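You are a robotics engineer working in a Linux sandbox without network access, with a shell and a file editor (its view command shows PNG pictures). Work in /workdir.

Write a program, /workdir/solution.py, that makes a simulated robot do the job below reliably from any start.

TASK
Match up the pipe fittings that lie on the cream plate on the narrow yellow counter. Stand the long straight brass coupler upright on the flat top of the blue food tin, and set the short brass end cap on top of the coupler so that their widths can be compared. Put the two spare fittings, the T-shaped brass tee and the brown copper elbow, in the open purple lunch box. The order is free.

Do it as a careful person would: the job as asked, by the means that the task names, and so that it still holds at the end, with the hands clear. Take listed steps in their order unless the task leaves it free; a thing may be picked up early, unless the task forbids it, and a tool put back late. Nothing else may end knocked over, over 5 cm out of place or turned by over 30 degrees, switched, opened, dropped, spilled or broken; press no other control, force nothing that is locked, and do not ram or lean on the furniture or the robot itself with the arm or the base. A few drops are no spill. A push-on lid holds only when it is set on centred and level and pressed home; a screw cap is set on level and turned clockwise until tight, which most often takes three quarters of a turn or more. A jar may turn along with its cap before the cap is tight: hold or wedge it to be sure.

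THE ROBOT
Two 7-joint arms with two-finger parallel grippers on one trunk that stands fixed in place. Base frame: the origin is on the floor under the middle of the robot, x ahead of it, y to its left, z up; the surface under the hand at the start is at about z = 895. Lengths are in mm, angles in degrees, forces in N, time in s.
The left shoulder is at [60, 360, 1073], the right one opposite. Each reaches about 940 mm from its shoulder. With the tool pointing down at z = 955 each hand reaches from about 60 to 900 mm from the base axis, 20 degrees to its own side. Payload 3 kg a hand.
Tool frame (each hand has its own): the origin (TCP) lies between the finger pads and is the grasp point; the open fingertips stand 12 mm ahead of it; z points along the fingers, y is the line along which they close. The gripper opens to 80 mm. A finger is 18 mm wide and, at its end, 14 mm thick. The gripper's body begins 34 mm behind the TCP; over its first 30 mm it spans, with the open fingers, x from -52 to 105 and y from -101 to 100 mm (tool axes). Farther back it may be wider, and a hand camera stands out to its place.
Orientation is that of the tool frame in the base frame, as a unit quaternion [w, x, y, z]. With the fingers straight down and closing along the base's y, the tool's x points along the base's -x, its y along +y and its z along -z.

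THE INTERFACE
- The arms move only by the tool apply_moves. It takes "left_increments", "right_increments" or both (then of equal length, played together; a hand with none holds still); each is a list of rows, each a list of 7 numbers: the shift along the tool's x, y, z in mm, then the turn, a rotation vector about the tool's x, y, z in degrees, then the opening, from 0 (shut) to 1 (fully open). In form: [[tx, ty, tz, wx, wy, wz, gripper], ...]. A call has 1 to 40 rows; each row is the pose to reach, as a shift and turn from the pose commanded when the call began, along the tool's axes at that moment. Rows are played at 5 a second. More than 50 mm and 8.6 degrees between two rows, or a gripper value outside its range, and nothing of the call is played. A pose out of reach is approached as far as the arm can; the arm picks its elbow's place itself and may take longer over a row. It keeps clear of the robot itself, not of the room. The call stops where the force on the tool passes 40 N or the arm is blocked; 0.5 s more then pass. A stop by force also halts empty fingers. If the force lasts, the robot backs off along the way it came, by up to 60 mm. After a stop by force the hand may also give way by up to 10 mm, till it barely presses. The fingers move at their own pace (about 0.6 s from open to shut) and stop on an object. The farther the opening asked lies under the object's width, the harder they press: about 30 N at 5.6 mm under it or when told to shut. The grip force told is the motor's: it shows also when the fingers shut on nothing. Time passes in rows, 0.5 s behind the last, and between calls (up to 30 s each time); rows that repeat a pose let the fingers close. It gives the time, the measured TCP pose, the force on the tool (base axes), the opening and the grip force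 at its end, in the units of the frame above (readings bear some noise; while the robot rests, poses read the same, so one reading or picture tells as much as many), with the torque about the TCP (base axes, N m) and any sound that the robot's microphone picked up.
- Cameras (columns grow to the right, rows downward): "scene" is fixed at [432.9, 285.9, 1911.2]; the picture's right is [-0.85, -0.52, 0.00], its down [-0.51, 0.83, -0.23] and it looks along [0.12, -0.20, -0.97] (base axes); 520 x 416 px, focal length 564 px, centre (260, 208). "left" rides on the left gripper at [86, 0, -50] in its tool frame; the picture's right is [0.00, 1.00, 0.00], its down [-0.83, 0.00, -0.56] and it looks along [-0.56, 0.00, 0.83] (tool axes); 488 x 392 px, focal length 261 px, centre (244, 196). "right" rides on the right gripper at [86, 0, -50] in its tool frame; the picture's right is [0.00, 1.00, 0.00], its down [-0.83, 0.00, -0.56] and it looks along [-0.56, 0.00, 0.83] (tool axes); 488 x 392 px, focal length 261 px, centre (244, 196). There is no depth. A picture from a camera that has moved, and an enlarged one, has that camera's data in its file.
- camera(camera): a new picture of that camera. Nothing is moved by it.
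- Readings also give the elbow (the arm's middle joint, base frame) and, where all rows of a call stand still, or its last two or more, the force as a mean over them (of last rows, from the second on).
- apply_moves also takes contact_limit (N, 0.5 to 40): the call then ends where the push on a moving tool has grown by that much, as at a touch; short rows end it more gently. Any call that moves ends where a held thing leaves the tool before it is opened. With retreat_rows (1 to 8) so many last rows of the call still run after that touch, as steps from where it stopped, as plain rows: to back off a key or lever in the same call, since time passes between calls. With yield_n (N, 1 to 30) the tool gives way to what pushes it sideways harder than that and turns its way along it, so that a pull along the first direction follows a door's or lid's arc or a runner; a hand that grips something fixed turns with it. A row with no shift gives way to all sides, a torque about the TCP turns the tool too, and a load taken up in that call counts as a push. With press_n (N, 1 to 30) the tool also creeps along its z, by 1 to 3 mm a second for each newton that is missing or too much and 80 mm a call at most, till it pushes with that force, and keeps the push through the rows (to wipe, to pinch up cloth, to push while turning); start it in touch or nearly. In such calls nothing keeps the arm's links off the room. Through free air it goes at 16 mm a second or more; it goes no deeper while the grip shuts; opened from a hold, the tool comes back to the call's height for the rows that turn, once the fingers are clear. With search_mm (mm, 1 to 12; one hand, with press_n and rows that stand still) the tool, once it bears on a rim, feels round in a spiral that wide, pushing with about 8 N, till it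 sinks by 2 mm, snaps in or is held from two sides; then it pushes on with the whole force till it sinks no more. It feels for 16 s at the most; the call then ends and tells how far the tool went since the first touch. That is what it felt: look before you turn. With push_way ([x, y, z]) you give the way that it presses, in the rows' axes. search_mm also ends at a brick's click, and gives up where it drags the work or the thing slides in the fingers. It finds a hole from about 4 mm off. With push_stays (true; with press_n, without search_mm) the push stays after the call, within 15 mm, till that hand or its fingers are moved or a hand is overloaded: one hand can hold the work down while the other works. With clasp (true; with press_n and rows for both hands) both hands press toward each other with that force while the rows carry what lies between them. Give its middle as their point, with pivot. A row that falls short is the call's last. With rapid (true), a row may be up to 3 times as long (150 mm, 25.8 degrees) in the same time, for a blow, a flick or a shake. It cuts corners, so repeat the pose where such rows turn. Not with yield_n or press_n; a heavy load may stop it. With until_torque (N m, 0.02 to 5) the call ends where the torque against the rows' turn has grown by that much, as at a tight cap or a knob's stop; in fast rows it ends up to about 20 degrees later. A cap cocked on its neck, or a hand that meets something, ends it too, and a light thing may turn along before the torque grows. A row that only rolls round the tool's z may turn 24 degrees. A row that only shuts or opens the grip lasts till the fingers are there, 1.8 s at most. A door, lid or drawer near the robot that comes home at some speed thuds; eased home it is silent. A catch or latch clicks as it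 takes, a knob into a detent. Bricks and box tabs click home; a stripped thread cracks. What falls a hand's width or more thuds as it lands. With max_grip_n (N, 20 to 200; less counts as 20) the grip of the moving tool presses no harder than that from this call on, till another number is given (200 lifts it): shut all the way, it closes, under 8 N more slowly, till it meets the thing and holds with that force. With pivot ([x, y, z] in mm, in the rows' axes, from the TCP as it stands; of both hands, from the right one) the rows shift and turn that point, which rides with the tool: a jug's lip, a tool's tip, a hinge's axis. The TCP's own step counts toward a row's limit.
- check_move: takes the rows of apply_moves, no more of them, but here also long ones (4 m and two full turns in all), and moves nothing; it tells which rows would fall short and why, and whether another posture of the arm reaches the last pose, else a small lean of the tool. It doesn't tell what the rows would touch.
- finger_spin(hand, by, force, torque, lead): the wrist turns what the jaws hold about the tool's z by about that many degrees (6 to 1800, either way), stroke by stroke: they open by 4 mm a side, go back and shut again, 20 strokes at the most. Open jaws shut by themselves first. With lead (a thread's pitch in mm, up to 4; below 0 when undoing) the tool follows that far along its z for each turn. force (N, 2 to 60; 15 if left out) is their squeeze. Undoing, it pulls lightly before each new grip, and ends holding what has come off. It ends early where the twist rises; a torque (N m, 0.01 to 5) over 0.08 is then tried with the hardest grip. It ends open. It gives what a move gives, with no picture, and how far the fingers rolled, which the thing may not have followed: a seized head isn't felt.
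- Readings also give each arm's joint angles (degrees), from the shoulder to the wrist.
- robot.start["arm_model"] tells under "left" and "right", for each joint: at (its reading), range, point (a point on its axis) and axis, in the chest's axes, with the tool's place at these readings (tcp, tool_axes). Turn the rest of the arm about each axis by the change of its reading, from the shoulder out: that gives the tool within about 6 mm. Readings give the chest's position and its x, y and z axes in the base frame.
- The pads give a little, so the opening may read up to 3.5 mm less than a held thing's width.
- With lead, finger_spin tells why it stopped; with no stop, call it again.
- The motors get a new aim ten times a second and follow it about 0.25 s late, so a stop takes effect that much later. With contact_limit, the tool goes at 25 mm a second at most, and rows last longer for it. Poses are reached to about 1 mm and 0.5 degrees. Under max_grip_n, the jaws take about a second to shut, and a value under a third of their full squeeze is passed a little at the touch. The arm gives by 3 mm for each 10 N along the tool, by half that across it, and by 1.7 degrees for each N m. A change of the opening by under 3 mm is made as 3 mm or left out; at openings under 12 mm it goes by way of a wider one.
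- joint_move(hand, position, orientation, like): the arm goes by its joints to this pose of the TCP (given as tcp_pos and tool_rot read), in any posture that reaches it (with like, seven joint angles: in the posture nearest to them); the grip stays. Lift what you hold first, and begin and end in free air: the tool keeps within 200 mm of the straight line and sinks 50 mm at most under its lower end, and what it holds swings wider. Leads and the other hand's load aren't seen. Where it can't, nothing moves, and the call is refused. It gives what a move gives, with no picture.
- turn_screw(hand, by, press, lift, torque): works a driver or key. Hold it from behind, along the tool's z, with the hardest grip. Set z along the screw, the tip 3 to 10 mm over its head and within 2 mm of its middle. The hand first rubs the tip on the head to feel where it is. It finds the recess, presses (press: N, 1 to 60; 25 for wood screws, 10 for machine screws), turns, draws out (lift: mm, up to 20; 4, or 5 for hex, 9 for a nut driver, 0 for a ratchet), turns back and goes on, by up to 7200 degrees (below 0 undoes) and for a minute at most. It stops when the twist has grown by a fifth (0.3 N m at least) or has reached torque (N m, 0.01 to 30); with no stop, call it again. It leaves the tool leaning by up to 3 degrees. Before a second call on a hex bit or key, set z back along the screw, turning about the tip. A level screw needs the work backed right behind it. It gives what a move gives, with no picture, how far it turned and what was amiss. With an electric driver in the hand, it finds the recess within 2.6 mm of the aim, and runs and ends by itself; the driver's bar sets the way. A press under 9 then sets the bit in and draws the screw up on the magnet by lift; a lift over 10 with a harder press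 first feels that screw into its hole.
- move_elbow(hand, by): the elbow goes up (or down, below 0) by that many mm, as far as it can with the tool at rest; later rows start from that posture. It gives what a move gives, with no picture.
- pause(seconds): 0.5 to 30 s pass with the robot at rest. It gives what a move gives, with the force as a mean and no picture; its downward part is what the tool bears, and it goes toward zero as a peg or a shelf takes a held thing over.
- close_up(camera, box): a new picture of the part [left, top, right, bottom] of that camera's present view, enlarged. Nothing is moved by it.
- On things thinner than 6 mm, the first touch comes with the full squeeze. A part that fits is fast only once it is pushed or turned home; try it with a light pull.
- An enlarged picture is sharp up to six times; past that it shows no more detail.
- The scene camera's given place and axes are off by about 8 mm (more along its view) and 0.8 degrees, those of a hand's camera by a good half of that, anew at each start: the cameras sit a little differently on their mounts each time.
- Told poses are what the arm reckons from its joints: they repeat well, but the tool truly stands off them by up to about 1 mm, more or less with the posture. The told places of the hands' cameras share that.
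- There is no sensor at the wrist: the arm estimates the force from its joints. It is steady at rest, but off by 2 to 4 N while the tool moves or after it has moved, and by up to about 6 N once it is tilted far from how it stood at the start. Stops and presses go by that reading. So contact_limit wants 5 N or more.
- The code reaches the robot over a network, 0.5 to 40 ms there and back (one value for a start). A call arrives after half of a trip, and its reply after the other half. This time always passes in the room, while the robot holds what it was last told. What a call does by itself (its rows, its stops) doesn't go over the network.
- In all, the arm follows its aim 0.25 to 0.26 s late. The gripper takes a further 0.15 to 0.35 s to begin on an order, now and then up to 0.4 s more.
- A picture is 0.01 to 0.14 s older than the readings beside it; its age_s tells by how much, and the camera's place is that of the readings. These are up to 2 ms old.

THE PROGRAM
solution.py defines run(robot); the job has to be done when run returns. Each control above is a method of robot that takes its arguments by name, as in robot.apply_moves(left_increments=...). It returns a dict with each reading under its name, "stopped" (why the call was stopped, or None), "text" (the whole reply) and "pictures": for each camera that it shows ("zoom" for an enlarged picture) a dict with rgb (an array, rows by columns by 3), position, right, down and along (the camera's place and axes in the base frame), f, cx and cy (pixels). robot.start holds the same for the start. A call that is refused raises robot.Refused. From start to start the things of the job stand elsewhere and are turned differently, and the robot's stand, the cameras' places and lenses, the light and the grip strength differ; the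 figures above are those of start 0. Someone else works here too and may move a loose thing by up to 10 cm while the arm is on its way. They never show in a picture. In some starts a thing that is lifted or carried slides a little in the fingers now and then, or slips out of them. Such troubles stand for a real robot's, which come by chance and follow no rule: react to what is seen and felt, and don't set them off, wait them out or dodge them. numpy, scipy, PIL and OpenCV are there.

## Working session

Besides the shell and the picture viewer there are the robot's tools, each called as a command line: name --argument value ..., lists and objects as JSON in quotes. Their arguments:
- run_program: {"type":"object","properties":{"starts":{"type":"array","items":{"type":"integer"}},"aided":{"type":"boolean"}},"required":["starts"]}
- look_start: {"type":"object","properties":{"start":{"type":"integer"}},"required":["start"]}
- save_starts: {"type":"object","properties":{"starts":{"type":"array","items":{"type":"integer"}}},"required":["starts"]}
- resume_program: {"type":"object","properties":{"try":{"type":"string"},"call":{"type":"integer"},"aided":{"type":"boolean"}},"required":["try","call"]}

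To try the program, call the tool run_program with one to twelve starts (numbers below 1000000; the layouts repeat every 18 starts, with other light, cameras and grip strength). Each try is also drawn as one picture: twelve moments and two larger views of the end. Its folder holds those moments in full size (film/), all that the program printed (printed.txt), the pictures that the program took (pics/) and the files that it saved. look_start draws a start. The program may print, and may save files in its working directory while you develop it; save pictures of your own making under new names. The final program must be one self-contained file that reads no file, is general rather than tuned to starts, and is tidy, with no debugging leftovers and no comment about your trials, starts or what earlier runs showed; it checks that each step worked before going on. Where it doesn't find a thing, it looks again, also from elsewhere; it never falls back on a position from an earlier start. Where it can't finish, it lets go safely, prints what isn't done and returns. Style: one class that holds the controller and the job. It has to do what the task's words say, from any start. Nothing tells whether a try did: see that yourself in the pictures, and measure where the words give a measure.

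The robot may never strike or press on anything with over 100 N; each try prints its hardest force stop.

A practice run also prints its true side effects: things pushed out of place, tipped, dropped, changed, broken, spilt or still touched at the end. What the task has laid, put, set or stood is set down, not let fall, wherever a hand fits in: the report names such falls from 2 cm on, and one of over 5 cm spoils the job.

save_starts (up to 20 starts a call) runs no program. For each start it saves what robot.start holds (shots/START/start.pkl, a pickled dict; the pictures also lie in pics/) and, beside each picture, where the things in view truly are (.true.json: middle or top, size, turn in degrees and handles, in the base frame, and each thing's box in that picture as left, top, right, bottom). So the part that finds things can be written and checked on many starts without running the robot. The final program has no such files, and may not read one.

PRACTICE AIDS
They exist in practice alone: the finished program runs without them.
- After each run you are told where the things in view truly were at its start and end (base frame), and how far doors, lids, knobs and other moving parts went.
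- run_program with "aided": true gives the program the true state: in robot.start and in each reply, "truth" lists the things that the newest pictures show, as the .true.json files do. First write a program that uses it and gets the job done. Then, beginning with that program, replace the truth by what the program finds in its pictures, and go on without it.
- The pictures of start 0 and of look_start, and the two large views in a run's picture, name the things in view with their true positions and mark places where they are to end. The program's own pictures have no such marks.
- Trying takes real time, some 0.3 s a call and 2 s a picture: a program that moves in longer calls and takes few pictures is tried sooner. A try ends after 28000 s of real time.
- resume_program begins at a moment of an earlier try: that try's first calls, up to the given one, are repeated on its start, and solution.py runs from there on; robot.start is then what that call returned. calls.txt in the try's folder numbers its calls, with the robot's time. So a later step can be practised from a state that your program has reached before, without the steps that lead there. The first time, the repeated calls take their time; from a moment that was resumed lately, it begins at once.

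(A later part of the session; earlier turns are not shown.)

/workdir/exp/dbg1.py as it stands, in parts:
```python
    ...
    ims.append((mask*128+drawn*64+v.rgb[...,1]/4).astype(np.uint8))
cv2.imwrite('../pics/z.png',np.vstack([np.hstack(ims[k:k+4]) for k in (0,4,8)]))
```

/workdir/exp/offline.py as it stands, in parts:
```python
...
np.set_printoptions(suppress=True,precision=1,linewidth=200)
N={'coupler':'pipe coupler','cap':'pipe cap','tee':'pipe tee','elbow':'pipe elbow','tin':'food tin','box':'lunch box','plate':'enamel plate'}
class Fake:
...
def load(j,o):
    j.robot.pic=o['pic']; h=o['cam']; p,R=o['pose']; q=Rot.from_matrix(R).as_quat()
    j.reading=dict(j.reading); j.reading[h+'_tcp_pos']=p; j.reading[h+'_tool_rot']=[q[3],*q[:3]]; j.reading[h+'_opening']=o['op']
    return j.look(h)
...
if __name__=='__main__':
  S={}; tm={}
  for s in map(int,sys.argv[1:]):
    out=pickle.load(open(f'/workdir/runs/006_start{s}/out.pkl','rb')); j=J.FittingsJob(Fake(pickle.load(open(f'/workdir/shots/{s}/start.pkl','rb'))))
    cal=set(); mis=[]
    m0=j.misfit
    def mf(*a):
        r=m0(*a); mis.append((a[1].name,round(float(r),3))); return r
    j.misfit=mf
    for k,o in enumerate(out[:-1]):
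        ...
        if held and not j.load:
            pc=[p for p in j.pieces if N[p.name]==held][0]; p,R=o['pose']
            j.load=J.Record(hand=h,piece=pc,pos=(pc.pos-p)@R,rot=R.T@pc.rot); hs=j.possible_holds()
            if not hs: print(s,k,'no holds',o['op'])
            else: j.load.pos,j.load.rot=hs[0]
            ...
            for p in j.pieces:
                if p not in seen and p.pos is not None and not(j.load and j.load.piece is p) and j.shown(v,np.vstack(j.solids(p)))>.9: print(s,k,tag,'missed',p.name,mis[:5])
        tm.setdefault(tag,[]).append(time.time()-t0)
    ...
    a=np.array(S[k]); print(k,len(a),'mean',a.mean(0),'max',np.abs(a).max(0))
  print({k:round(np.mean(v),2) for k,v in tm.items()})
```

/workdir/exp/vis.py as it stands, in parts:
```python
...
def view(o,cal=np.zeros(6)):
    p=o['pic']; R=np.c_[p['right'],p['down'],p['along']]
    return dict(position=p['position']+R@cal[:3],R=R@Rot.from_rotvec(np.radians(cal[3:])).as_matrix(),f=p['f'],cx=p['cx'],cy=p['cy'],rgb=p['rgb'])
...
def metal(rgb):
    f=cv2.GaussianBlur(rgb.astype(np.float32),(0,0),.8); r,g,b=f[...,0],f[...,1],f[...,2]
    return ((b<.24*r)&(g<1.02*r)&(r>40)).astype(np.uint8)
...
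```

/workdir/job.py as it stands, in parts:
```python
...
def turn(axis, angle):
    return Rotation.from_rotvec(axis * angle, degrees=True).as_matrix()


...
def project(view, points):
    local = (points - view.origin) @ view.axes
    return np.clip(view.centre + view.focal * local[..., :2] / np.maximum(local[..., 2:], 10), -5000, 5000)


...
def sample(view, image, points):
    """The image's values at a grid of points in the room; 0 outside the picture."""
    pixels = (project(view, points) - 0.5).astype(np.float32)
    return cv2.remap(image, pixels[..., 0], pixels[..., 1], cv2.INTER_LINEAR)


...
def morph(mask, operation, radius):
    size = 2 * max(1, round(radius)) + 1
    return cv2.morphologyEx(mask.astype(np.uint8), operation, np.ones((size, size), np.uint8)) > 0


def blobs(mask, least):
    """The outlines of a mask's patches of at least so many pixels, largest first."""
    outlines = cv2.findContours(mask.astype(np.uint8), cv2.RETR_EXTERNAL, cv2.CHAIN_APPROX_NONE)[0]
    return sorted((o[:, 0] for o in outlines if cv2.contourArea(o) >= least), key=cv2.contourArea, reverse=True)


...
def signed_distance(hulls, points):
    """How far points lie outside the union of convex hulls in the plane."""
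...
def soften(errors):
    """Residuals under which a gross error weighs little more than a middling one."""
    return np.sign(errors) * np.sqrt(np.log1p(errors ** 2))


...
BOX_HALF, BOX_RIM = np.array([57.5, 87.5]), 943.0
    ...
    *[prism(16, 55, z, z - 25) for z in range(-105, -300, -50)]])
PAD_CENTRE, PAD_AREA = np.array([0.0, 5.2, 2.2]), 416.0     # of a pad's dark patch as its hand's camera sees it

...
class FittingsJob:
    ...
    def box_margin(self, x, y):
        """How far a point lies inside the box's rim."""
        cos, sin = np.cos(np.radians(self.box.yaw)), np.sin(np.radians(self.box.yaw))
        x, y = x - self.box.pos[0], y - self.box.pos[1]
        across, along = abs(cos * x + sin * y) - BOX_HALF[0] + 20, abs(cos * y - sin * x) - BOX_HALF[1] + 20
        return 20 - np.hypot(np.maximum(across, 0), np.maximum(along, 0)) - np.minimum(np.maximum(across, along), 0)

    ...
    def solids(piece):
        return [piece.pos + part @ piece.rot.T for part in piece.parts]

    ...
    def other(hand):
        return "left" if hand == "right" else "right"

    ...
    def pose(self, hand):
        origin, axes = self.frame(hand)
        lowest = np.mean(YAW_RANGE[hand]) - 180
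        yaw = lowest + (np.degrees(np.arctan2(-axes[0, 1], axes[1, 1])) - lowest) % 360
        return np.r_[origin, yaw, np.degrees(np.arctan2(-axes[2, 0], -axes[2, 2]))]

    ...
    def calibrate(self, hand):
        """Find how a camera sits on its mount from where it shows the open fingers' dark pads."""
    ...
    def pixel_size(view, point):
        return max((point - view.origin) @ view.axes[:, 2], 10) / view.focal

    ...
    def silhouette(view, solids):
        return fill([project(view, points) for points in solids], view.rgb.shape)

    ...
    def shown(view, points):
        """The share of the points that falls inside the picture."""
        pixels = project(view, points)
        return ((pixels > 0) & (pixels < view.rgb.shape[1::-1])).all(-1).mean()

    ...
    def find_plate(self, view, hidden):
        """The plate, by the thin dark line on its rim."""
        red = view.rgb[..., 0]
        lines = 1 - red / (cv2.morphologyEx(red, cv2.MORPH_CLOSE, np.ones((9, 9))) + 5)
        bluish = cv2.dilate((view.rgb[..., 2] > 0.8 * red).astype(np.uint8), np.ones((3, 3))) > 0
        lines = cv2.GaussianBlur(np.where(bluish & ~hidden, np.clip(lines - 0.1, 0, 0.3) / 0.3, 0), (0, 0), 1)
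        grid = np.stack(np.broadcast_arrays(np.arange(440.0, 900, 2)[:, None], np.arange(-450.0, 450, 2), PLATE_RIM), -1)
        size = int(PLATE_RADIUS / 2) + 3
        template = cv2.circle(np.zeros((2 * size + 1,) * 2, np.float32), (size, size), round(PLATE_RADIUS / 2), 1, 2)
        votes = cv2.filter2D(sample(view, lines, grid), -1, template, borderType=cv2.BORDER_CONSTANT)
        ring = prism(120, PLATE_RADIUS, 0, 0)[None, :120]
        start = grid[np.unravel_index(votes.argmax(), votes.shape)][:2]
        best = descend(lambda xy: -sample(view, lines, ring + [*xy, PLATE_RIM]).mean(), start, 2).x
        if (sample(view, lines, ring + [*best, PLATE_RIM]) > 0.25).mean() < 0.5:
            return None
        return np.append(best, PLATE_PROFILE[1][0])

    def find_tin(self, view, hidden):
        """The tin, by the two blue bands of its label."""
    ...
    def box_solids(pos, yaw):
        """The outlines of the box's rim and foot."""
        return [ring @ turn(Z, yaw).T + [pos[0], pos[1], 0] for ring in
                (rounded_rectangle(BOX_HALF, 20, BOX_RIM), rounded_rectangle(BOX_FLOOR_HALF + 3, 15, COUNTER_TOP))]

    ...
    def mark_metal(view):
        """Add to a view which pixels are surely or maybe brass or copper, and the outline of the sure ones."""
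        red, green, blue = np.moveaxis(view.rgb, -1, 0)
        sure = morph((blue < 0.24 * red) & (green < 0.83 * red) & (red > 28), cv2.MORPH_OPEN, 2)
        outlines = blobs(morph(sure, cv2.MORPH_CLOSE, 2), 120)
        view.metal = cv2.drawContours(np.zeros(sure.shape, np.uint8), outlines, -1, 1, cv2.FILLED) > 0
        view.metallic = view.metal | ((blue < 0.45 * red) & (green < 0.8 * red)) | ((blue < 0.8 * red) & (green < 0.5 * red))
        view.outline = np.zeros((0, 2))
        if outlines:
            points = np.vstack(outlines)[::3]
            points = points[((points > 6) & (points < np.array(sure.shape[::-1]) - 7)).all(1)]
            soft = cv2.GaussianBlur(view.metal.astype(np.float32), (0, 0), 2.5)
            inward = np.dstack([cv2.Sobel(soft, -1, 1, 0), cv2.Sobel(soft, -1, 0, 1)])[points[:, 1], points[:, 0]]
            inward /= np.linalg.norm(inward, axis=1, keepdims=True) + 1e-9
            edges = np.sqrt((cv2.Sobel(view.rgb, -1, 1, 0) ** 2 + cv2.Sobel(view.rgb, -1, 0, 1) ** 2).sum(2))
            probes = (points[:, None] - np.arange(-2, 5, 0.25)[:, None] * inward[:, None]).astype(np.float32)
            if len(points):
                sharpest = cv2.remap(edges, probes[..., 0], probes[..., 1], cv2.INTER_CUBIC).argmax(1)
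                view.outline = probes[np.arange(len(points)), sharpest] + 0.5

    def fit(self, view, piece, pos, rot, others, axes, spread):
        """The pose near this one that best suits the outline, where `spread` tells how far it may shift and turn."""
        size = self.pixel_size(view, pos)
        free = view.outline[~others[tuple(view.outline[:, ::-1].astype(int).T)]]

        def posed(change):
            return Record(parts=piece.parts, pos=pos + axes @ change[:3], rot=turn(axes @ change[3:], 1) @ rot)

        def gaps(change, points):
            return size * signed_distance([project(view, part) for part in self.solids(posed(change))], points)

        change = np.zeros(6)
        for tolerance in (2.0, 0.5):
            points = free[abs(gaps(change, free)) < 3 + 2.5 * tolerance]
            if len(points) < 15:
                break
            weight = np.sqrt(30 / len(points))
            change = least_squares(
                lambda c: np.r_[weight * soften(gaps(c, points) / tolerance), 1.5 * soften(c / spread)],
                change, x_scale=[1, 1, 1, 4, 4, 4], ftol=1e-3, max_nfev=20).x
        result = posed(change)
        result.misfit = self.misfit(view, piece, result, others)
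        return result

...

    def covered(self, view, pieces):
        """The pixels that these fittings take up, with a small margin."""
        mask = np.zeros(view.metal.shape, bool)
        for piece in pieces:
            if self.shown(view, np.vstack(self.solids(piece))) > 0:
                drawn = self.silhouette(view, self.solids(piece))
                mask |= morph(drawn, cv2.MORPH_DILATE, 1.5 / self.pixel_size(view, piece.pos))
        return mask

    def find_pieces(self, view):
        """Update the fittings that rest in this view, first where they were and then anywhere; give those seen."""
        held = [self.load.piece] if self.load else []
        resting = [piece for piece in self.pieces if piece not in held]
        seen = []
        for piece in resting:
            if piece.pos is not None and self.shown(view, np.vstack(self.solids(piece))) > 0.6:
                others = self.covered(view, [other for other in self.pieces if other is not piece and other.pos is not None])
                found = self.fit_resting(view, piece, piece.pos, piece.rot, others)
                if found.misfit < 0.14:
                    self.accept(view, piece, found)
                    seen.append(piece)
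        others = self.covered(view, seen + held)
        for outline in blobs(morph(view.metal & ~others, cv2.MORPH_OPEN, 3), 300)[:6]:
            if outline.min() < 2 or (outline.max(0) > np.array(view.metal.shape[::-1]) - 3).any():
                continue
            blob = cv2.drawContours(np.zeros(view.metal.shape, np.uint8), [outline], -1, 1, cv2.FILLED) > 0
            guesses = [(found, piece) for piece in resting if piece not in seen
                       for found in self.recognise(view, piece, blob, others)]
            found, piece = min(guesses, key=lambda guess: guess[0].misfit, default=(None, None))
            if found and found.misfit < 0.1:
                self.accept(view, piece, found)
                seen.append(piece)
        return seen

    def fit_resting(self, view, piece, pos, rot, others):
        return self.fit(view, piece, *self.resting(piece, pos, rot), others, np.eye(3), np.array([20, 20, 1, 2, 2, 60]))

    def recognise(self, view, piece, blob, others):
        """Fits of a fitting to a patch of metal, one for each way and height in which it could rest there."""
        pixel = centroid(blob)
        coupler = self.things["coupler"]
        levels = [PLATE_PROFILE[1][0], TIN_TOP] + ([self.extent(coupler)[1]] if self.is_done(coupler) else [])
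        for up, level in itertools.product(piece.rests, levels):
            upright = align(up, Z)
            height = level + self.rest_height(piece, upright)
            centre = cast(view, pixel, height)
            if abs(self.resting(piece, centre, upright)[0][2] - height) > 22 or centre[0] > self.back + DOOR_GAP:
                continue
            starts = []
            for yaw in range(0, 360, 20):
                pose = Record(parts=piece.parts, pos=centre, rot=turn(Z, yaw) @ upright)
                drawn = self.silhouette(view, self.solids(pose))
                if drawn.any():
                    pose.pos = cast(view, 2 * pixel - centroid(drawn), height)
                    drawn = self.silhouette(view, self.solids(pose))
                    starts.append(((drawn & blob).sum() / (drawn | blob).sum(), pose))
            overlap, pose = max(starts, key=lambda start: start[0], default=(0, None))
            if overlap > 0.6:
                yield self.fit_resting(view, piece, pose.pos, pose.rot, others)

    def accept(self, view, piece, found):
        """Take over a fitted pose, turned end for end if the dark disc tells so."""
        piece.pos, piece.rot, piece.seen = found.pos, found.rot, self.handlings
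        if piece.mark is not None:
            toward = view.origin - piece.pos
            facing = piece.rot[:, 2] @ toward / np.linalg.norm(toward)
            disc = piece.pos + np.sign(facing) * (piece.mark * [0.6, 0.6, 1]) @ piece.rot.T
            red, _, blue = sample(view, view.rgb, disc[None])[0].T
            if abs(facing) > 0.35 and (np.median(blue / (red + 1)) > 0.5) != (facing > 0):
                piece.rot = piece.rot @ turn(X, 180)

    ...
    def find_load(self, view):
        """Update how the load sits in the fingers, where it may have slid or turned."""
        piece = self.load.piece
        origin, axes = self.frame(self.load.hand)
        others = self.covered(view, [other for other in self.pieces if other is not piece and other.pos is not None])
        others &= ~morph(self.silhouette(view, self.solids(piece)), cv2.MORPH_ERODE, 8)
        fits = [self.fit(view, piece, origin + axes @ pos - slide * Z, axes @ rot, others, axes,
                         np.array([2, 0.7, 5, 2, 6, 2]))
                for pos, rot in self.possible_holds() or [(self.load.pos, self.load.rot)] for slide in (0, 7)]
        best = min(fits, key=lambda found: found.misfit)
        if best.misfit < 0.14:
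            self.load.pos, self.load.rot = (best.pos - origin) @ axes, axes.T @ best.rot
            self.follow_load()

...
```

View /workdir/pics/z.png

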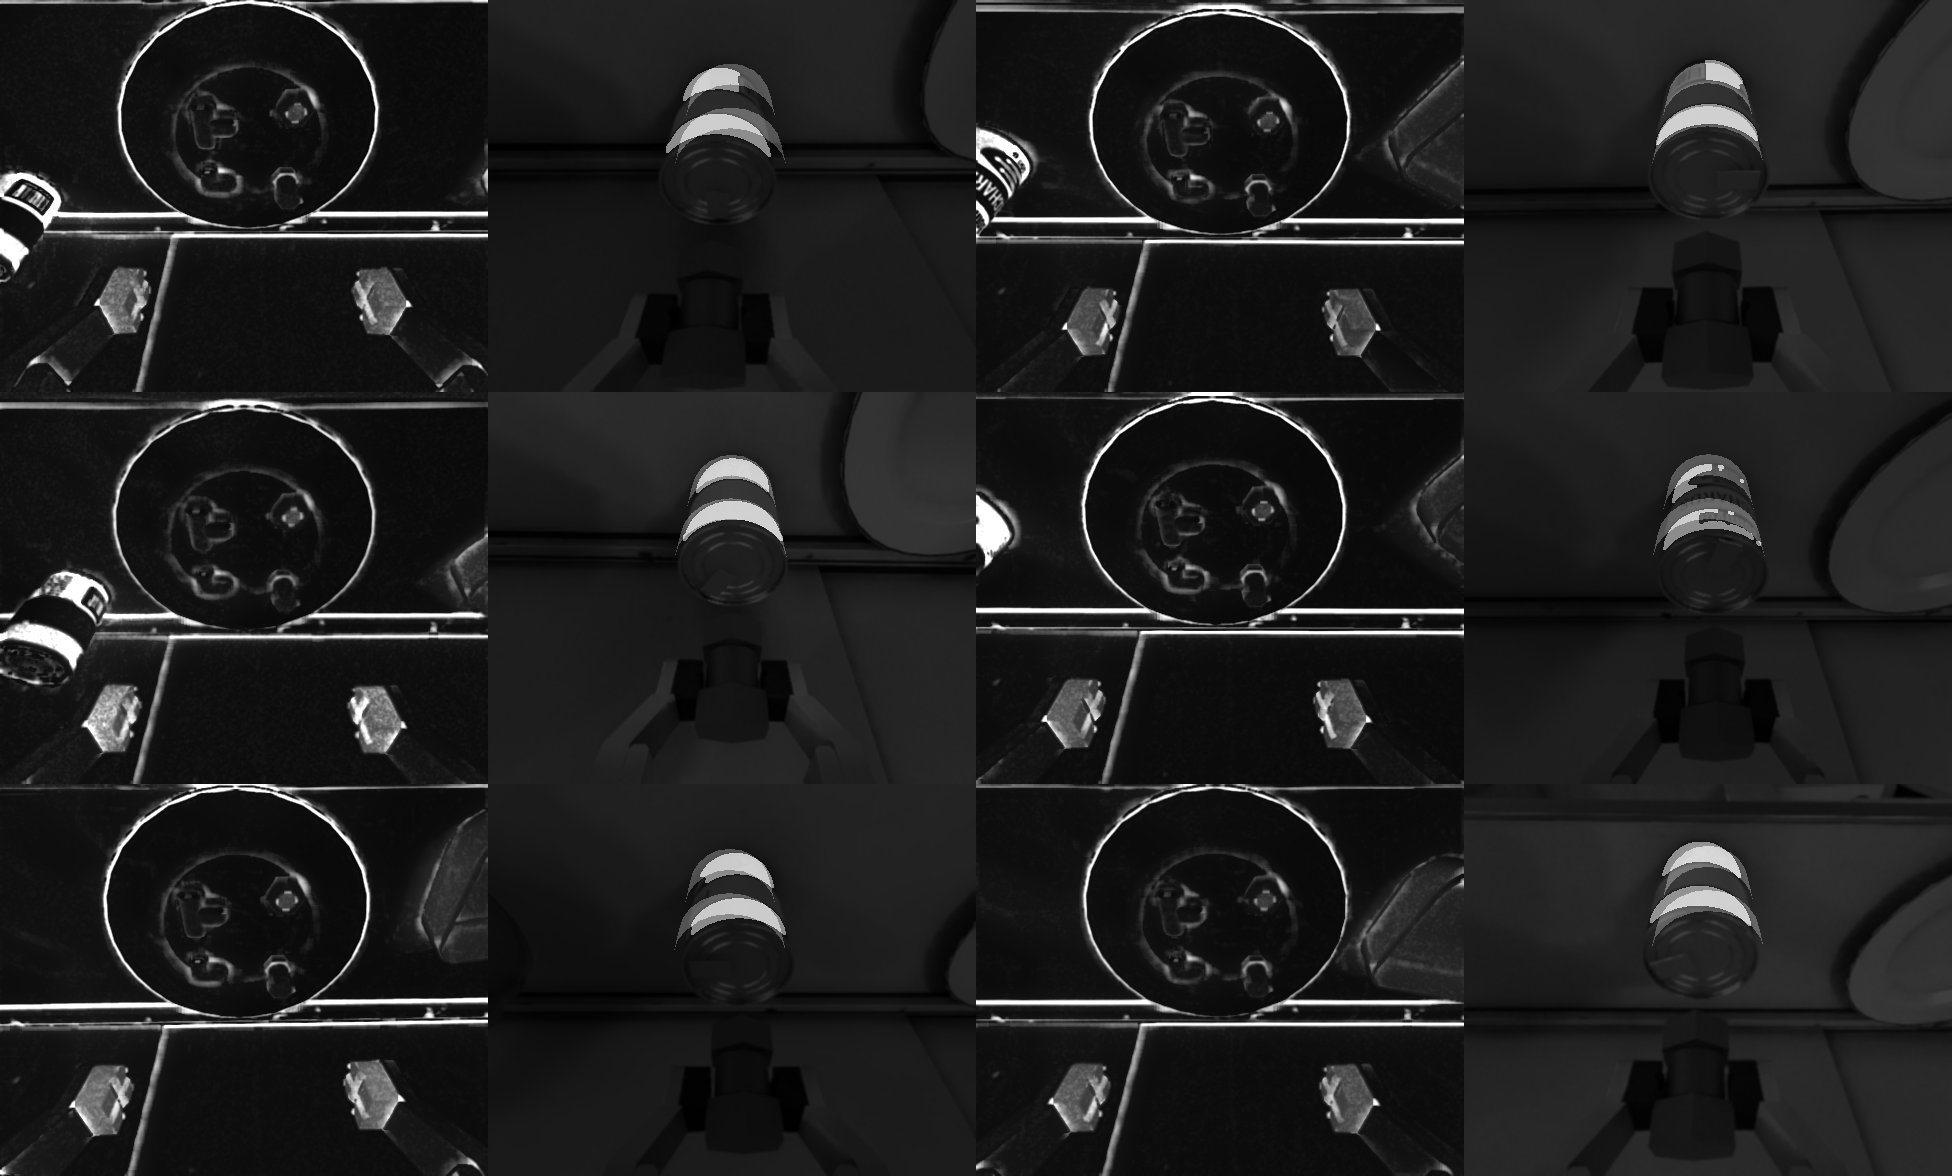

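```bash
cd /workdir && python3 - <<'E'
import re
s=open('job.py').read()
s=s.replace("np.array([0.0, 5.2, 2.2]), 416.0 ","np.array([0.0, 5.2, 2.2]), 338.0 ")
s=s.replace("""        bluish = cv2.dilate((view.rgb[..., 2] > 0.8 * red).astype(np.uint8), np.ones((3, 3))) > 0
        lines = cv2.GaussianBlur(np.where(bluish & ~hidden, np.clip(lines - 0.1, 0, 0.3) / 0.3, 0), (0, 0), 1)
""","""        lines = cv2.GaussianBlur(np.clip(lines - 0.1, 0, 0.4) / 0.4 * ~hidden, (0, 0), 1)
""")
s=s.replace("""            disc = piece.pos + np.sign(facing) * (piece.mark * [0.6, 0.6, 1]) @ piece.rot.T
            red, _, blue = sample(view, view.rgb, disc[None])[0].T
            if abs(facing) > 0.35 and (np.median(blue / (red + 1)) > 0.5) != (facing > 0):
""","""            rings = piece.mark * np.array([[[0.6, 0.6, 1]], [[1.2, 1.2, 0.9]]])
            inner, outer = np.median(sample(view, view.rgb[..., 0] - view.rgb[..., 2],
                                            piece.pos + np.sign(facing) * rings @ piece.rot.T), axis=1)
            if abs(facing) > 0.35 and (inner < 0.6 * outer) != (facing > 0):
""")
open('job.py','w').write(s)
E
cd exp && time python3 offline.py 6 7 8 9 10 11 12 13 14 15 16 17 2>&1 | cut -c1-170 | tail -120
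```

```text
6 1 plate coupler ERR [  6.8   1.9  -8.8 -15.7  91.1] [0.248, 0.274, 0.309, 0.095]
6 6 gripped elbow ERR [-12.    3.9   0.8 -34.1   3.7] [0.018]
6 7 lifted missed coupler [('coupler', 0.141), ('elbow', inf), ('elbow', inf), ('elbow', inf)]
6 7 lifted missed elbow [('coupler', 0.141), ('elbow', inf), ('elbow', inf), ('elbow', inf)]
6 19 low tee ERR [-8.4  0.6 -0.4 13.4  6.8] [0.048]
6 20 left elbow ERR [ 4.1  1.1 -6.   6.5  0.4] [0.023]
6 22 plate coupler ERR [ 9.8  2.5 -8.5  2.3 97.3] [0.077]
6 32 left missed coupler [('coupler', inf)]
6 39 over missed coupler [('coupler', inf)]
6 40 low missed coupler [('coupler', inf)]
6 41 left missed coupler [('coupler', inf), ('cap', 0.012), ('coupler', 0.175), ('tee', 0.061), ('tee', 0.108)]
6 41 left tee ERR [ 122.7 -572.3    8.  -129.     0.5] [0.061, 0.108]
7 1 plate coupler ERR [11.3  0.2 -8.7 -0.3 96.5] [0.247, 0.255, 0.328, 0.09]
7 6 gripped missed coupler [('coupler', inf), ('elbow', 0.048)]
7 7 lifted missed coupler [('coupler', 0.206), ('elbow', inf), ('coupler', 0.252), ('cap', 0.12), ('elbow', inf)]
7 7 lifted missed elbow [('coupler', 0.206), ('elbow', inf), ('coupler', 0.252), ('cap', 0.12), ('elbow', inf)]
7 11 left missed tee [('tee', 0.197), ('cap', 0.234), ('cap', 0.237), ('tee', 0.197), ('tee', 0.323)]
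7 19 low missed tee [('tee', inf)]
7 20 left elbow ERR [ 6.7  0.5 -7.7 -0.9  0.2] [0.011]
7 22 plate coupler ERR [  9.    1.4  -8.7 -27.1  91.4] [0.108]
7 32 left missed coupler [('coupler', inf)]
7 40 low missed coupler [('coupler', inf)]
7 41 left missed coupler [('coupler', inf), ('cap', 0.026), ('elbow', inf)]
8 1 plate coupler ERR [ 7.1  0.5 -8.7  5.6 93.9] [0.266, 0.27, 0.324, 0.097]
8 4 pre elbow ERR [-9.  -0.1 -0.2 -6.   0.5] [0.092]
8 6 gripped missed coupler [('coupler', inf), ('elbow', 0.017)]
8 6 gripped elbow ERR [ -9.1   4.7   0.4 -35.8   1.6] [0.017]
8 7 lifted missed elbow [('coupler', 0.21), ('elbow', inf), ('coupler', 0.062), ('coupler', 0.289), ('elbow', inf)]
8 19 low missed tee [('tee', 0.212)]
8 20 left elbow ERR [ 4.2  0.1 -5.6  1.2  0.5] [0.009]
8 32 left missed coupler [('coupler', inf)]
8 39 over missed coupler [('coupler', inf)]
8 40 low missed coupler [('coupler', inf)]
8 41 left missed coupler [('coupler', inf), ('cap', 0.013), ('elbow', inf), ('elbow', inf), ('elbow', inf)]
9 1 plate coupler ERR [ 9.5  1.5 -8.6 22.4 91.5] [0.258, 0.25, 0.291, 0.074]
9 6 gripped missed coupler [('coupler', inf), ('elbow', 0.035)]
9 7 lifted missed elbow [('coupler', 0.131), ('elbow', inf)]
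9 7 lifted coupler ERR [  8.5   1.5  -9.3 -17.4  90.5] [0.131]
9 20 left elbow ERR [ 5.1  0.1 -5.6  1.2  0.5] [0.008]
9 22 plate coupler ERR [11.1  1.3 -8.6 18.5 92.1] [0.068]
9 32 left missed coupler [('coupler', inf)]
9 40 low missed coupler [('coupler', inf)]
9 41 left missed coupler [('coupler', inf), ('cap', 0.013), ('elbow', inf), ('elbow', inf), ('elbow', inf)]
10 4 pre elbow ERR [-6.2  0.2 -0.4 -7.8  0.5] [0.03]
10 6 gripped elbow ERR [ -6.5   6.1   0.1 -37.1   0.5] [0.029]
10 7 lifted missed elbow [('elbow', inf), ('coupler', 0.087), ('coupler', 0.279), ('elbow', inf), ('elbow', inf)]
10 19 low tee ERR [ 7.6  4.2 -5.8 -1.2  3.2] [0.05]
10 20 left elbow ERR [ 5.1  0.5 -5.9  1.1 -0.6] [0.009]
11 1 plate coupler ERR [10.   1.9 -8.7  9.1 93.1] [0.27, 0.275, 0.34, 0.103]
11 6 gripped missed coupler [('coupler', inf), ('elbow', 0.019)]
11 6 gripped elbow ERR [-10.5   4.4   1.  -30.6   4.7] [0.019]
11 7 lifted missed coupler [('coupler', 0.178), ('elbow', inf), ('coupler', 0.272), ('elbow', inf), ('elbow', inf)]
11 7 lifted missed elbow [('coupler', 0.178), ('elbow', inf), ('coupler', 0.272), ('elbow', inf), ('elbow', inf)]
11 18 over tee ERR [ 6.3  1.3 -3.9 -1.1  1.5] [0.008]
11 19 low missed tee [('tee', inf)]
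11 20 left elbow ERR [ 6.9  0.4 -4.4  6.3  0.2] [0.025]
11 22 plate coupler ERR [10.   0.6 -8.7  3.2 97.6] [0.094]
11 41 left coupler ERR [ 7.   0.4  0.1 -0.7  0.8] [0.017]
12 1 plate coupler ERR [ 8.4  0.1 -8.7 11.5 92.7] [0.265, 0.269, 0.327, 0.101]
12 4 pre elbow ERR [-7.3 -1.  -0.2 -6.3  0.1] [0.037]
12 6 gripped missed coupler [('coupler', inf), ('elbow', 0.016)]
12 6 gripped elbow ERR [-11.7   3.    0.7 -34.3   2.7] [0.016]
12 7 lifted missed elbow [('coupler', 0.187), ('elbow', inf), ('coupler', 0.051), ('elbow', inf), ('elbow', inf)]
12 20 left elbow ERR [ 5.2 -0.9 -5.4  1.5  0.7] [0.009]
13 1 plate coupler ERR [ 8.2  0.7 -8.6 12.5 92.6] [0.251, 0.247, 0.311, 0.069]
13 4 pre elbow ERR [-6.6 -0.  -0.1 -5.2  0.5] [0.087]
13 6 gripped missed coupler [('coupler', inf), ('elbow', 0.016)]
13 6 gripped elbow ERR [-11.9   3.8   1.2 -34.6   2.4] [0.016]
13 7 lifted missed elbow [('coupler', 0.215), ('elbow', inf), ('coupler', 0.041), ('coupler', 0.283), ('elbow', inf)]
13 18 over tee ERR [ 5.9  2.5 -5.2  1.7  0.4] [0.019]
13 19 low missed tee [('tee', 0.16)]
13 20 left tee ERR [ 5.4  2.2 -3.9 -0.4  0.5] [0.037]
13 32 left missed coupler [('coupler', inf)]
13 39 over missed coupler [('coupler', inf)]
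13 40 low missed coupler [('coupler', inf)]
13 41 left missed coupler [('coupler', inf), ('cap', 0.023), ('tee', 0.077), ('elbow', inf), ('elbow', inf)]
13 41 left tee ERR [  72.3 -512.4    5.4    1.9   90.2] [0.077]
14 7 lifted missed elbow [('coupler', 0.037), ('elbow', inf)]
14 20 left tee ERR [ 5.3  2.  -4.9  2.5  0.4] [0.052]
14 32 left missed coupler [('coupler', inf)]
14 39 over missed coupler [('coupler', inf)]
14 40 low missed coupler [('coupler', inf)]
14 41 left missed coupler [('coupler', inf), ('cap', 0.027), ('elbow', inf), ('elbow', inf), ('elbow', inf)]
15 4 pre elbow ERR [-6.1  0.8 -0.3 -7.9  0.7] [0.028]
15 6 gripped elbow ERR [ -6.8   6.1   0.6 -34.5   1.6] [0.018]
15 7 lifted missed elbow [('coupler', 0.058), ('elbow', inf)]
15 32 left missed coupler [('coupler', inf)]
15 40 low missed coupler [('coupler', inf)]
15 41 left missed coupler [('coupler', inf), ('cap', 0.033), ('elbow', inf), ('elbow', inf), ('elbow', inf)]
16 6 gripped elbow ERR [-11.7   3.6   1.1 -35.3   2.8] [0.019]
16 7 lifted missed elbow [('coupler', 0.042), ('elbow', inf)]
16 11 left tee ERR [ 5.7 -0.6 -4.4  0.1 -0.3] [0.079]
16 20 left elbow ERR [ 13.1  -0.2 -12.    9.   -0.7] [0.033]
16 32 left missed coupler [('coupler', inf)]
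16 39 over missed coupler [('coupler', inf)]
16 40 low missed coupler [('coupler', inf)]
16 41 left coupler ERR [ 53.2  -5.6 -99.9  -9.7   0.7] [inf, 0.075]
17 6 gripped elbow ERR [ -5.7   4.3   0.4 -35.7   1.2] [0.026]
17 7 lifted missed elbow [('elbow', inf), ('elbow', inf), ('elbow', inf)]
17 20 left elbow ERR [ 5.8 -0.5 -6.3  0.4  0.3] [0.008]
17 22 plate tee ERR [  58.4 -166.1   10.4    9.8   90.5] [0.423, 0.074]
17 25 pre tee ERR [  56.3 -164.6   12.7   22.5   90.4] [0.114]
17 26 pre2 tee ERR [  53.1 -163.8   14.7   30.8   89.3] [0.111]
Traceback (most recent call last):
  File "/workdir/exp/offline.py", line 44, in <module>
    j.load=J.Record(hand=h,piece=pc,pos=(pc.pos-p)@R,rot=R.T@pc.rot); hs=j.possible_holds()
                                         ~~~~~~^~
TypeError: unsupported operand type(s) for -: 'NoneType' and 'float'
real	0m31.258s
user	0m31.356s
sys	0m0.248s
```

```bash
cd /workdir && python3 - <<'E'
s=open('job.py').read()
a=s.index("    def fit(self, view, piece, pos, rot, others, axes, spread):")
b=s.index("    def covered(self, view, pieces):")
s=s[:a]+'''    def fit(self, view, piece, pos, rot, others, axes, spread, floor=-np.inf):
        """The pose near this one that best suits the outline; `spread` tells how far it is likely to shift and turn."""
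        size = self.pixel_size(view, pos)
        free = view.outline[~others[tuple(view.outline[:, ::-1].astype(int).T)]]

        def posed(change):
            return Record(piece=piece, parts=piece.parts, pos=pos + axes @ change[:3], rot=turn(axes @ change[3:], 1) @ rot)

        def gaps(change, points):
            return size * signed_distance([project(view, part) for part in self.solids(posed(change))], points)

        def residuals(change, points, tolerance):
            sunk = max(0, floor - (pos + axes @ change[:3])[2])
            return np.r_[np.sqrt(30 / len(points)) * soften(gaps(change, points) / tolerance),
                         1.5 * soften(change / spread), 2 * sunk]

        change = np.zeros(6)
        for tolerance in (2.0, 0.5):
            points = free[abs(gaps(change, free)) < 3 + 2.5 * tolerance]
            if len(points) >= 15:
                change = least_squares(residuals, change, args=(points, tolerance), x_scale=[1, 1, 1, 4, 4, 4],
                                       ftol=1e-3, max_nfev=20).x
        return self.rate(view, posed(change), others)

    def rate(self, view, guess, others):
        """Add to a guess how much of its silhouette's edge is in plain view and how badly that suits the outline."""
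        piece = guess.piece
        guess.drawn, guess.misfit, guess.plain = self.silhouette(view, self.solids(guess)), np.inf, 0.0
        own = guess.drawn & view.metal & ~others
        if self.shown(view, np.vstack(self.solids(guess))) < 0.7 or own.sum() < max(100, 0.2 * guess.drawn.sum()):
            return guess
        red, green = view.rgb[own][:, :2].T
        lit = red >= np.median(red)
        if (np.median(green[lit] / red[lit]) < 0.6) != piece.copper:
            return guess
        hidden = others | (view.fingers & ~morph(view.metal, cv2.MORPH_DILATE, 4))
        if piece.mark is not None:
            discs = self.silhouette(view, [guess.pos + sign * piece.mark @ guess.rot.T for sign in (1, -1)])
            hidden = hidden | (morph(discs, cv2.MORPH_DILATE, 2) & ~view.metal)
        if self.box.pos is not None and self.box_margin(*guess.pos[:2]) > 0 and guess.pos[2] < BOX_RIM:
            hidden = hidden | ~self.silhouette(view, self.box_solids(self.box.pos, self.box.yaw)[:1])
        edge = guess.drawn & ~morph(guess.drawn, cv2.MORPH_ERODE, 1)
        guess.plain = (edge & ~hidden).sum() / edge.sum()
        if guess.plain > 0.3:
            distance = view.distance[edge & ~hidden] * self.pixel_size(view, guess.pos)
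            guess.misfit = np.minimum(distance / 1.5, 1).mean() + (guess.drawn & ~hidden & ~view.metallic).sum() / guess.drawn.sum()
        return guess

'''+s[b:]
a=s.index("    def find_pieces(self, view):")
b=s.index("    def recognise(self, view, piece, blob, others):")
s=s[:a]+'''    def find_pieces(self, view):
        """Update the fittings that rest in this view, first where they were and then anywhere; give those seen."""
        held = [self.load.piece] if self.load else []
        resting = [piece for piece in self.pieces if piece not in held]
        guesses = []
        for piece in resting:
            if piece.pos is not None and self.shown(view, np.vstack(self.solids(piece))) > 0.6:
                others = self.covered(view, [other for other in self.pieces if other is not piece and other.pos is not None])
                guess = self.fit_resting(view, piece, piece.pos, piece.rot, others)
                if guess.plain < 0.7 and np.linalg.norm(guess.pos - piece.pos) < 6:
                    guess.pos, guess.rot = piece.pos, piece.rot
                guesses.append(guess)
        sure = [guess for guess in guesses if guess.misfit < 0.22]
        others = self.covered(view, sure + held)
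        for outline in blobs(morph(view.metal & ~others, cv2.MORPH_OPEN, 3), 300)[:6]:
            if outline.min() > 1 and (outline.max(0) < np.array(view.metal.shape[::-1]) - 2).all():
                blob = cv2.drawContours(np.zeros(view.metal.shape, np.uint8), [outline], -1, 1, cv2.FILLED) > 0
                for piece in resting:
                    if not any(guess.piece is piece for guess in sure):
                        guesses += self.recognise(view, piece, blob, others)
        seen, taken = [], np.zeros_like(view.metal)
        for guess in sorted(guesses, key=lambda guess: guess.misfit):
            if guess.misfit < 0.5 and guess.piece not in seen and taken[guess.drawn].mean() < 0.7:
                self.accept(view, guess)
                seen.append(guess.piece)
                taken |= guess.drawn
        return seen

    def fit_resting(self, view, piece, pos, rot, others):
        pos, rot = self.resting(piece, pos, rot)
        return self.fit(view, piece, pos, rot, others, np.eye(3), np.array([20, 20, 1, 2, 2, 60]), floor=pos[2] - 1)

'''+s[b:]
s=s.replace("""                yield self.fit_resting(view, piece, pose.pos, pose.rot, others)
""","""                guess = self.fit_resting(view, piece, pose.pos, pose.rot, others)
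                guess.misfit += 0.15 if piece.pos is None else 0.2
                if guess.plain > 0.7:
                    yield guess
""")
s=s.replace('''    def accept(self, view, piece, found):
        """Take over a fitted pose, turned end for end if the dark disc tells so."""
        piece.pos, piece.rot, piece.seen = found.pos, found.rot, self.handlings
''','''    def accept(self, view, guess):
        """Take over a fitted pose, turned end for end if the dark disc tells so."""
        piece = guess.piece
        piece.pos, piece.rot, piece.seen = guess.pos, guess.rot, self.handlings
''')
s=s.replace("""        best = min(fits, key=lambda found: found.misfit)
        if best.misfit < 0.14:""","""        best = min(fits, key=lambda guess: guess.misfit)
        if best.misfit < 0.45:""")
s=s.replace("points = np.vstack(outlines)[::3]","points = np.vstack(outlines)")
s=s.replace("""                view.outline = probes[np.arange(len(points)), sharpest] + 0.5
""","""                view.outline = probes[np.arange(len(points)), sharpest] + 0.5
        blank = np.ones(sure.shape, np.uint8)
        blank[tuple(view.outline[:, ::-1].astype(int).T)] = 0
        view.distance = np.maximum(cv2.distanceTransform(blank, cv2.DIST_L2, 3) - 0.7, 0)
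        view.outline = view.outline[::3]
""")
open('job.py','w').write(s)
s=open('exp/offline.py').read()
s=s.replace("""    m0=j.misfit
    def mf(*a):
        r=m0(*a); mis.append((a[1].name,round(float(r),3))); return r
    j.misfit=mf""","""    m0=j.rate
    def mf(*a):
        r=m0(*a); mis.append((a[1].piece.name,round(float(r.misfit),2))); return r
    j.rate=mf""")
s=s.replace("""            pc=[p for p in j.pieces if N[p.name]==held][0]; p,R=o['pose']
""","""            pc=[p for p in j.pieces if N[p.name]==held][0]; p,R=o['pose']
            if pc.pos is None or np.linalg.norm(pc.pos-T[held]['centre'])>6: pc.pos=np.array(T[held]['centre']); pc.rot=J.turn(J.Z,T[held]['yaw'])
""")
s=s.replace("print(s,k,tag,'missed',p.name,mis[:5])","miss.setdefault((p.name,tag),[]).append(f'{s}:{[m for n,m in mis if n==p.name][:1]}')").replace("S={}; tm={}","S={}; tm={}; miss={}")
s=s.replace("  print({k:round","  for k in miss: print('missed',k,*miss[k])\n  print({k:round").replace("round(np.mean(v),2)","round(float(np.mean(v)),2)")
open('exp/offline.py','w').write(s)
E
cd exp && time python3 offline.py 6 7 8 9 10 11 12 13 14 15 16 17 2>&1 | cut -c1-170 | tail -90
```

```text
6 6 gripped elbow ERR [-12.    3.9   0.8 -34.1   3.7] [0.2]
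6 19 low tee ERR [-8.5  0.6 -0.4 13.4  6.9] [0.37]
8 4 pre elbow ERR [-9.1 -0.  -0.2 -6.2  0.4] [0.48]
8 6 gripped elbow ERR [ -9.1   4.7   0.4 -35.8   1.6] [0.26]
10 4 pre elbow ERR [ -6.7   0.5  -0.2 -10.5   0. ] [0.36]
10 6 gripped elbow ERR [ -6.4   6.1   0.  -37.2   0.5] [0.27]
11 6 gripped elbow ERR [-10.5   4.4   1.  -30.6   4.7] [0.2]
11 41 left coupler ERR [ 7.   0.4  0.1 -0.4  0.8] [0.24]
12 4 pre elbow ERR [-7.1 -1.  -0.2 -6.2  0.1] [0.41]
12 6 gripped elbow ERR [-11.7   3.    0.7 -34.3   2.7] [0.23]
13 4 pre elbow ERR [-6.5 -0.  -0.1 -5.3  0.5] [0.47]
13 6 gripped elbow ERR [-11.9   3.8   1.2 -34.6   2.4] [0.22]
15 4 pre elbow ERR [-6.   0.8 -0.3 -7.7  0.7] [0.34]
15 6 gripped elbow ERR [ -6.8   6.1   0.6 -34.5   1.6] [0.28]
16 6 gripped elbow ERR [-11.7   3.6   1.1 -35.3   2.8] [0.21]
17 6 gripped elbow ERR [ -5.7   4.3   0.4 -35.7   1.2] [0.26]
('box', 'overfull') 20 mean [ 1.3 -0.7  0.1] max [3.7 2.8 1.3]
('cap', 'held gripped') 12 mean [ 0.6 -0.3  0.3  0.8 10.1 18.2] max [ 2.   1.9  1.4  3.  18.6 25. ]
('cap', 'held lifted') 12 mean [ 0.3 -0.2 -0.8  0.2  1.9  5.7] max [1.3 1.5 1.6 1.9 3.4 8. ]
('cap', 'held low') 12 mean [ 0.6  0.  -0.9  0.2  0.6  4.8] max [1.1 1.2 1.8 1.5 2.4 7. ]
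('cap', 'held over') 12 mean [ 0.4 -0.1 -0.8  0.1  0.6  5.1] max [1.4 0.9 1.7 1.2 2.5 7. ]
('cap', 'left') 12 mean [ 0.3 -0.7  0.9  0.5  1.   9.7] max [ 2.8  1.3  1.5  2.1  2.3 23. ]
('cap', 'plate') 24 mean [ 0.5 -0.3 -1.2 -1.   0.3 17.2] max [ 2.1  2.   1.5  1.7  0.5 28. ]
('cap', 'pre') 12 mean [ 0.9 -0.1 -1.3 -0.5  0.7 10.3] max [ 2.5  1.6  1.9  1.1  1.1 13. ]
('cap', 'pre2') 12 mean [ 0.9 -0.2 -1.2 -0.6  0.8 11.8] max [ 3.   1.3  2.1  1.1  1.5 15. ]
('coupler', 'held gripped') 12 mean [-0.1  0.  -0.2  2.6  3.4 32. ] max [ 3.   1.5  2.6 30.   9.9 50. ]
('coupler', 'held lifted') 12 mean [-0.1 -0.1 -0.  -2.5  3.2 27.1] max [ 2.7  1.6  1.9 29.6  9.9 38. ]
('coupler', 'held low') 12 mean [ 0.8 -0.1 -1.   0.2  5.7 27.2] max [ 4.2  0.7  4.1 29.9 12.9 45. ]
('coupler', 'held over') 12 mean [ 0.6 -0.1 -1.1 -4.8  5.7 28.2] max [ 4.9  1.1  5.4 29.8 12.9 44. ]
('coupler', 'left') 6 mean [ 0.8 -0.1  0.7 -0.2  0.4 28. ] max [ 7.   0.4  1.6  0.4  0.8 37. ]
('coupler', 'lifted') 12 mean [-0.3 -0.2 -0.2 -1.7  0.7 16.6] max [ 1.8  0.9  1.1  2.5  1.  27. ]
('coupler', 'low') 3 mean [-0.3 -0.1  0.7 -0.   0.3 23. ] max [ 0.6  0.3  1.5  0.2  0.4 25. ]
('coupler', 'over') 3 mean [-0.2 -0.   0.7 -0.2  0.2 10. ] max [ 0.6  0.3  1.5  0.4  0.3 13. ]
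('coupler', 'plate') 24 mean [ 0.4 -0.5 -0.  -0.9  0.4 24.6] max [ 2.5  2.3  0.3  1.8  0.8 32. ]
('coupler', 'pre') 12 mean [-0.2 -0.1  0.9  0.   0.1  5.4] max [0.7 1.2 2.  0.5 0.3 6. ]
('coupler', 'pre2') 12 mean [-0.2 -0.3  0.5  0.4  0.2  5.4] max [0.9 1.3 1.6 1.  0.3 7. ]
('elbow', 'gripped') 12 mean [ -6.6   3.6   0.5 -27.4   1.9  24.5] max [12.   6.1  1.2 37.2  4.7 29. ]
('elbow', 'held gripped') 12 mean [-1.1 -0.1  0.1  0.   1.5 30.1] max [ 2.1  1.   1.4  2.8 11.9 33. ]
('elbow', 'held lifted') 12 mean [-0.2 -0.1 -0.1  0.7  0.6  9.9] max [ 1.4  1.1  1.5  1.5  1.6 15. ]
('elbow', 'held low') 12 mean [ 3.2  0.2 -1.   0.4  2.9 97.4] max [ 12.5   1.3   4.1   2.5  17.1 900. ]
('elbow', 'held over') 12 mean [ 0.6  0.1 -0.2  0.5  1.6 16.1] max [ 1.7  0.9  1.5  1.7  6.4 27. ]
('elbow', 'left') 11 mean [ 1.2  0.3 -1.4 -1.5  0.6 37.8] max [ 4.8  1.   2.1  6.5  1.7 47. ]
('elbow', 'plate') 12 mean [-0.1 -0.8 -0.2 -0.   0.9 10.9] max [ 2.5  2.8  0.4  0.8  1.1 16. ]
('elbow', 'pre') 24 mean [-1.9 -0.1 -0.2 -1.9  0.4 20.6] max [ 9.1  1.5  1.  10.5  0.9 49. ]
('elbow', 'pre2') 24 mean [-0.2 -0.1 -0.4 -0.2  0.3 16.6] max [ 2.3  1.6  1.   2.   0.7 31. ]
('plate', 'overfull') 2 mean [-4.5 -2.3  0. ] max [4.6 2.5 0. ]
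('plate', 'survey') 48 mean [1.2 0.3 0. ] max [2.8 3.  0. ]
('tee', 'held gripped') 12 mean [-0.2 -0.2 -0.6 -0.3  2.3 22.6] max [ 1.1  0.9  2.8  1.7  6.7 35. ]
('tee', 'held lifted') 12 mean [ 0.2 -0.1 -0.4 -0.2  2.7 12.2] max [ 1.3  0.8  2.1  0.9  9.1 26. ]
('tee', 'held low') 12 mean [ 1.2 -0.3 -1.3 -0.1  9.  34.5] max [ 5.7  1.5  3.1  1.3 17.6 52. ]
('tee', 'held over') 12 mean [ 0.5 -0.  -0.7  0.2  4.9 19.6] max [ 1.1  1.3  2.7  1.3 15.2 39. ]
('tee', 'left') 14 mean [ 1.6 -0.1 -1.4 -0.   1.4 37.6] max [ 3.8  1.2  4.3  5.4  4.6 46. ]
('tee', 'low') 4 mean [-1.7 -0.4 -0.7  3.5  2.1 37.2] max [ 8.5  1.2  1.2 13.4  6.9 41. ]
('tee', 'over') 4 mean [ 0.9  0.  -0.9  0.5  2.1 28.2] max [ 2.7  1.2  1.1  1.8  4.1 36. ]
('tee', 'plate') 12 mean [ 0.4 -1.1 -0.8 -0.6  0.4 13.3] max [ 2.5  2.4  1.1  1.1  0.6 18. ]
('tee', 'pre') 12 mean [ 0.5 -0.6 -0.9 -0.5  0.4 11.6] max [ 1.4  1.5  1.3  0.9  1.  21. ]
('tee', 'pre2') 12 mean [ 0.4 -0.5 -0.8 -0.5  0.6 12.3] max [ 1.2  1.2  1.4  1.   1.  21. ]
('tin', 'overfull') 5 mean [-0.2 -0.2  0. ] max [0.4 0.4 0. ]
('tin', 'survey') 4 mean [ 0.2 -0.1  0. ] max [1.2 1.2 0. ]
missed ('elbow', 'lifted') 6:[inf] 7:[inf] 8:[inf] 9:[inf] 10:[inf] 11:[inf] 12:[inf] 13:[inf] 14:[inf] 15:[inf] 16:[inf] 17:[inf]
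missed ('coupler', 'left') 6:[inf] 6:[inf] 7:[inf] 7:[inf] 8:[inf] 8:[inf] 9:[inf] 9:[inf] 13:[inf] 13:[inf] 14:[inf] 14:[inf] 15:[inf] 15:[inf] 16:[inf] 16:[inf] 17:[inf
missed ('coupler', 'over') 6:[inf] 8:[inf] 13:[inf] 14:[inf] 16:[inf]
missed ('coupler', 'low') 6:[inf] 7:[inf] 8:[inf] 9:[inf] 13:[inf] 14:[inf] 15:[inf] 16:[inf] 17:[inf]
missed ('tee', 'left') 7:[0.71] 9:[0.53] 16:[0.62]
missed ('tee', 'low') 7:[inf] 8:[0.64] 11:[inf] 13:[0.67]
missed ('elbow', 'left') 16:[0.71]
{'survey': 0.07, 'plate': 0.49, 'pre': 0.04, 'pre2': 0.06, 'gripped': 0.1, 'lifted': 0.05, 'overfull': 0.05, 'over': 0.05, 'low': 0.07, 'left': 0.19}
real	0m45.137s
user	0m45.215s
sys	0m0.280s
```

```bash
cd /workdir/exp && cat > dbg2.py <<'E'
from offline import *
ims=[]
def draw(j,v,name,T,lab):
    im=np.clip(v.rgb[...,::-1]*1.4,0,255).astype(np.uint8).copy()
    for p in v.outline: cv2.circle(im,(int(p[0]),int(p[1])),1,(255,255,0),-1)
    pc=j.things[name]; t=T[N[name]]
    g=J.Record(parts=pc.parts,pos=np.array(t['centre']),rot=J.turn(J.Z,t['yaw']))
    cv2.drawContours(im,cv2.findContours(j.silhouette(v,j.solids(g)).astype(np.uint8),0,1)[0],-1,(0,0,255),1)
    cv2.putText(im,lab,(5,20),0,.6,(0,255,255),2); ims.append(im)
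for s,k,name in ((6,30,'coupler'),(8,30,'coupler'),(13,31,'coupler'),(16,28,'coupler'),(6,22,'coupler'),(8,4,'elbow'),(7,11,'tee'),(16,20,'elbow'),(6,39,'coupler'),(13,39,'coupler'),(9,9,'tee'),(12,10,'tee')):
    out=pickle.load(open(f'/workdir/runs/006_start{s}/out.pkl','rb')); j=J.FittingsJob(Fake(pickle.load(open(f'/workdir/shots/{s}/start.pkl','rb'))))
    for q in (0,21): load(j,out[q]); j.calibrate(out[q]['cam'])
    o=out[k]; v=load(j,o); j.mark_metal(v); draw(j,v,name,o['truth'],f"{s} {o['tag']}")
cv2.imwrite('../pics/z.png',np.vstack([np.hstack(ims[k:k+4]) for k in (0,4,8)]))
o=out[29]; v=load(j,o); print(o['truth']['food tin']['centre'])
d0=J.descend
def d(c,st,step):
    r=d0(c,st,step); print(st,r.x,r.fun,r.nfev); return r
J.descend=d
print(j.find_tin(v,v.fingers))
E
python3 dbg2.py
```

```text
[679.0, -237.0, 945.0]
[ 636.6 -255.6] [ 612.6 -225.6] 2431.0 38
[ 662.9 -263.4] [ 679.1 -237.3] 1270.0 45
[ 679.1 -237.3  995. ]
```

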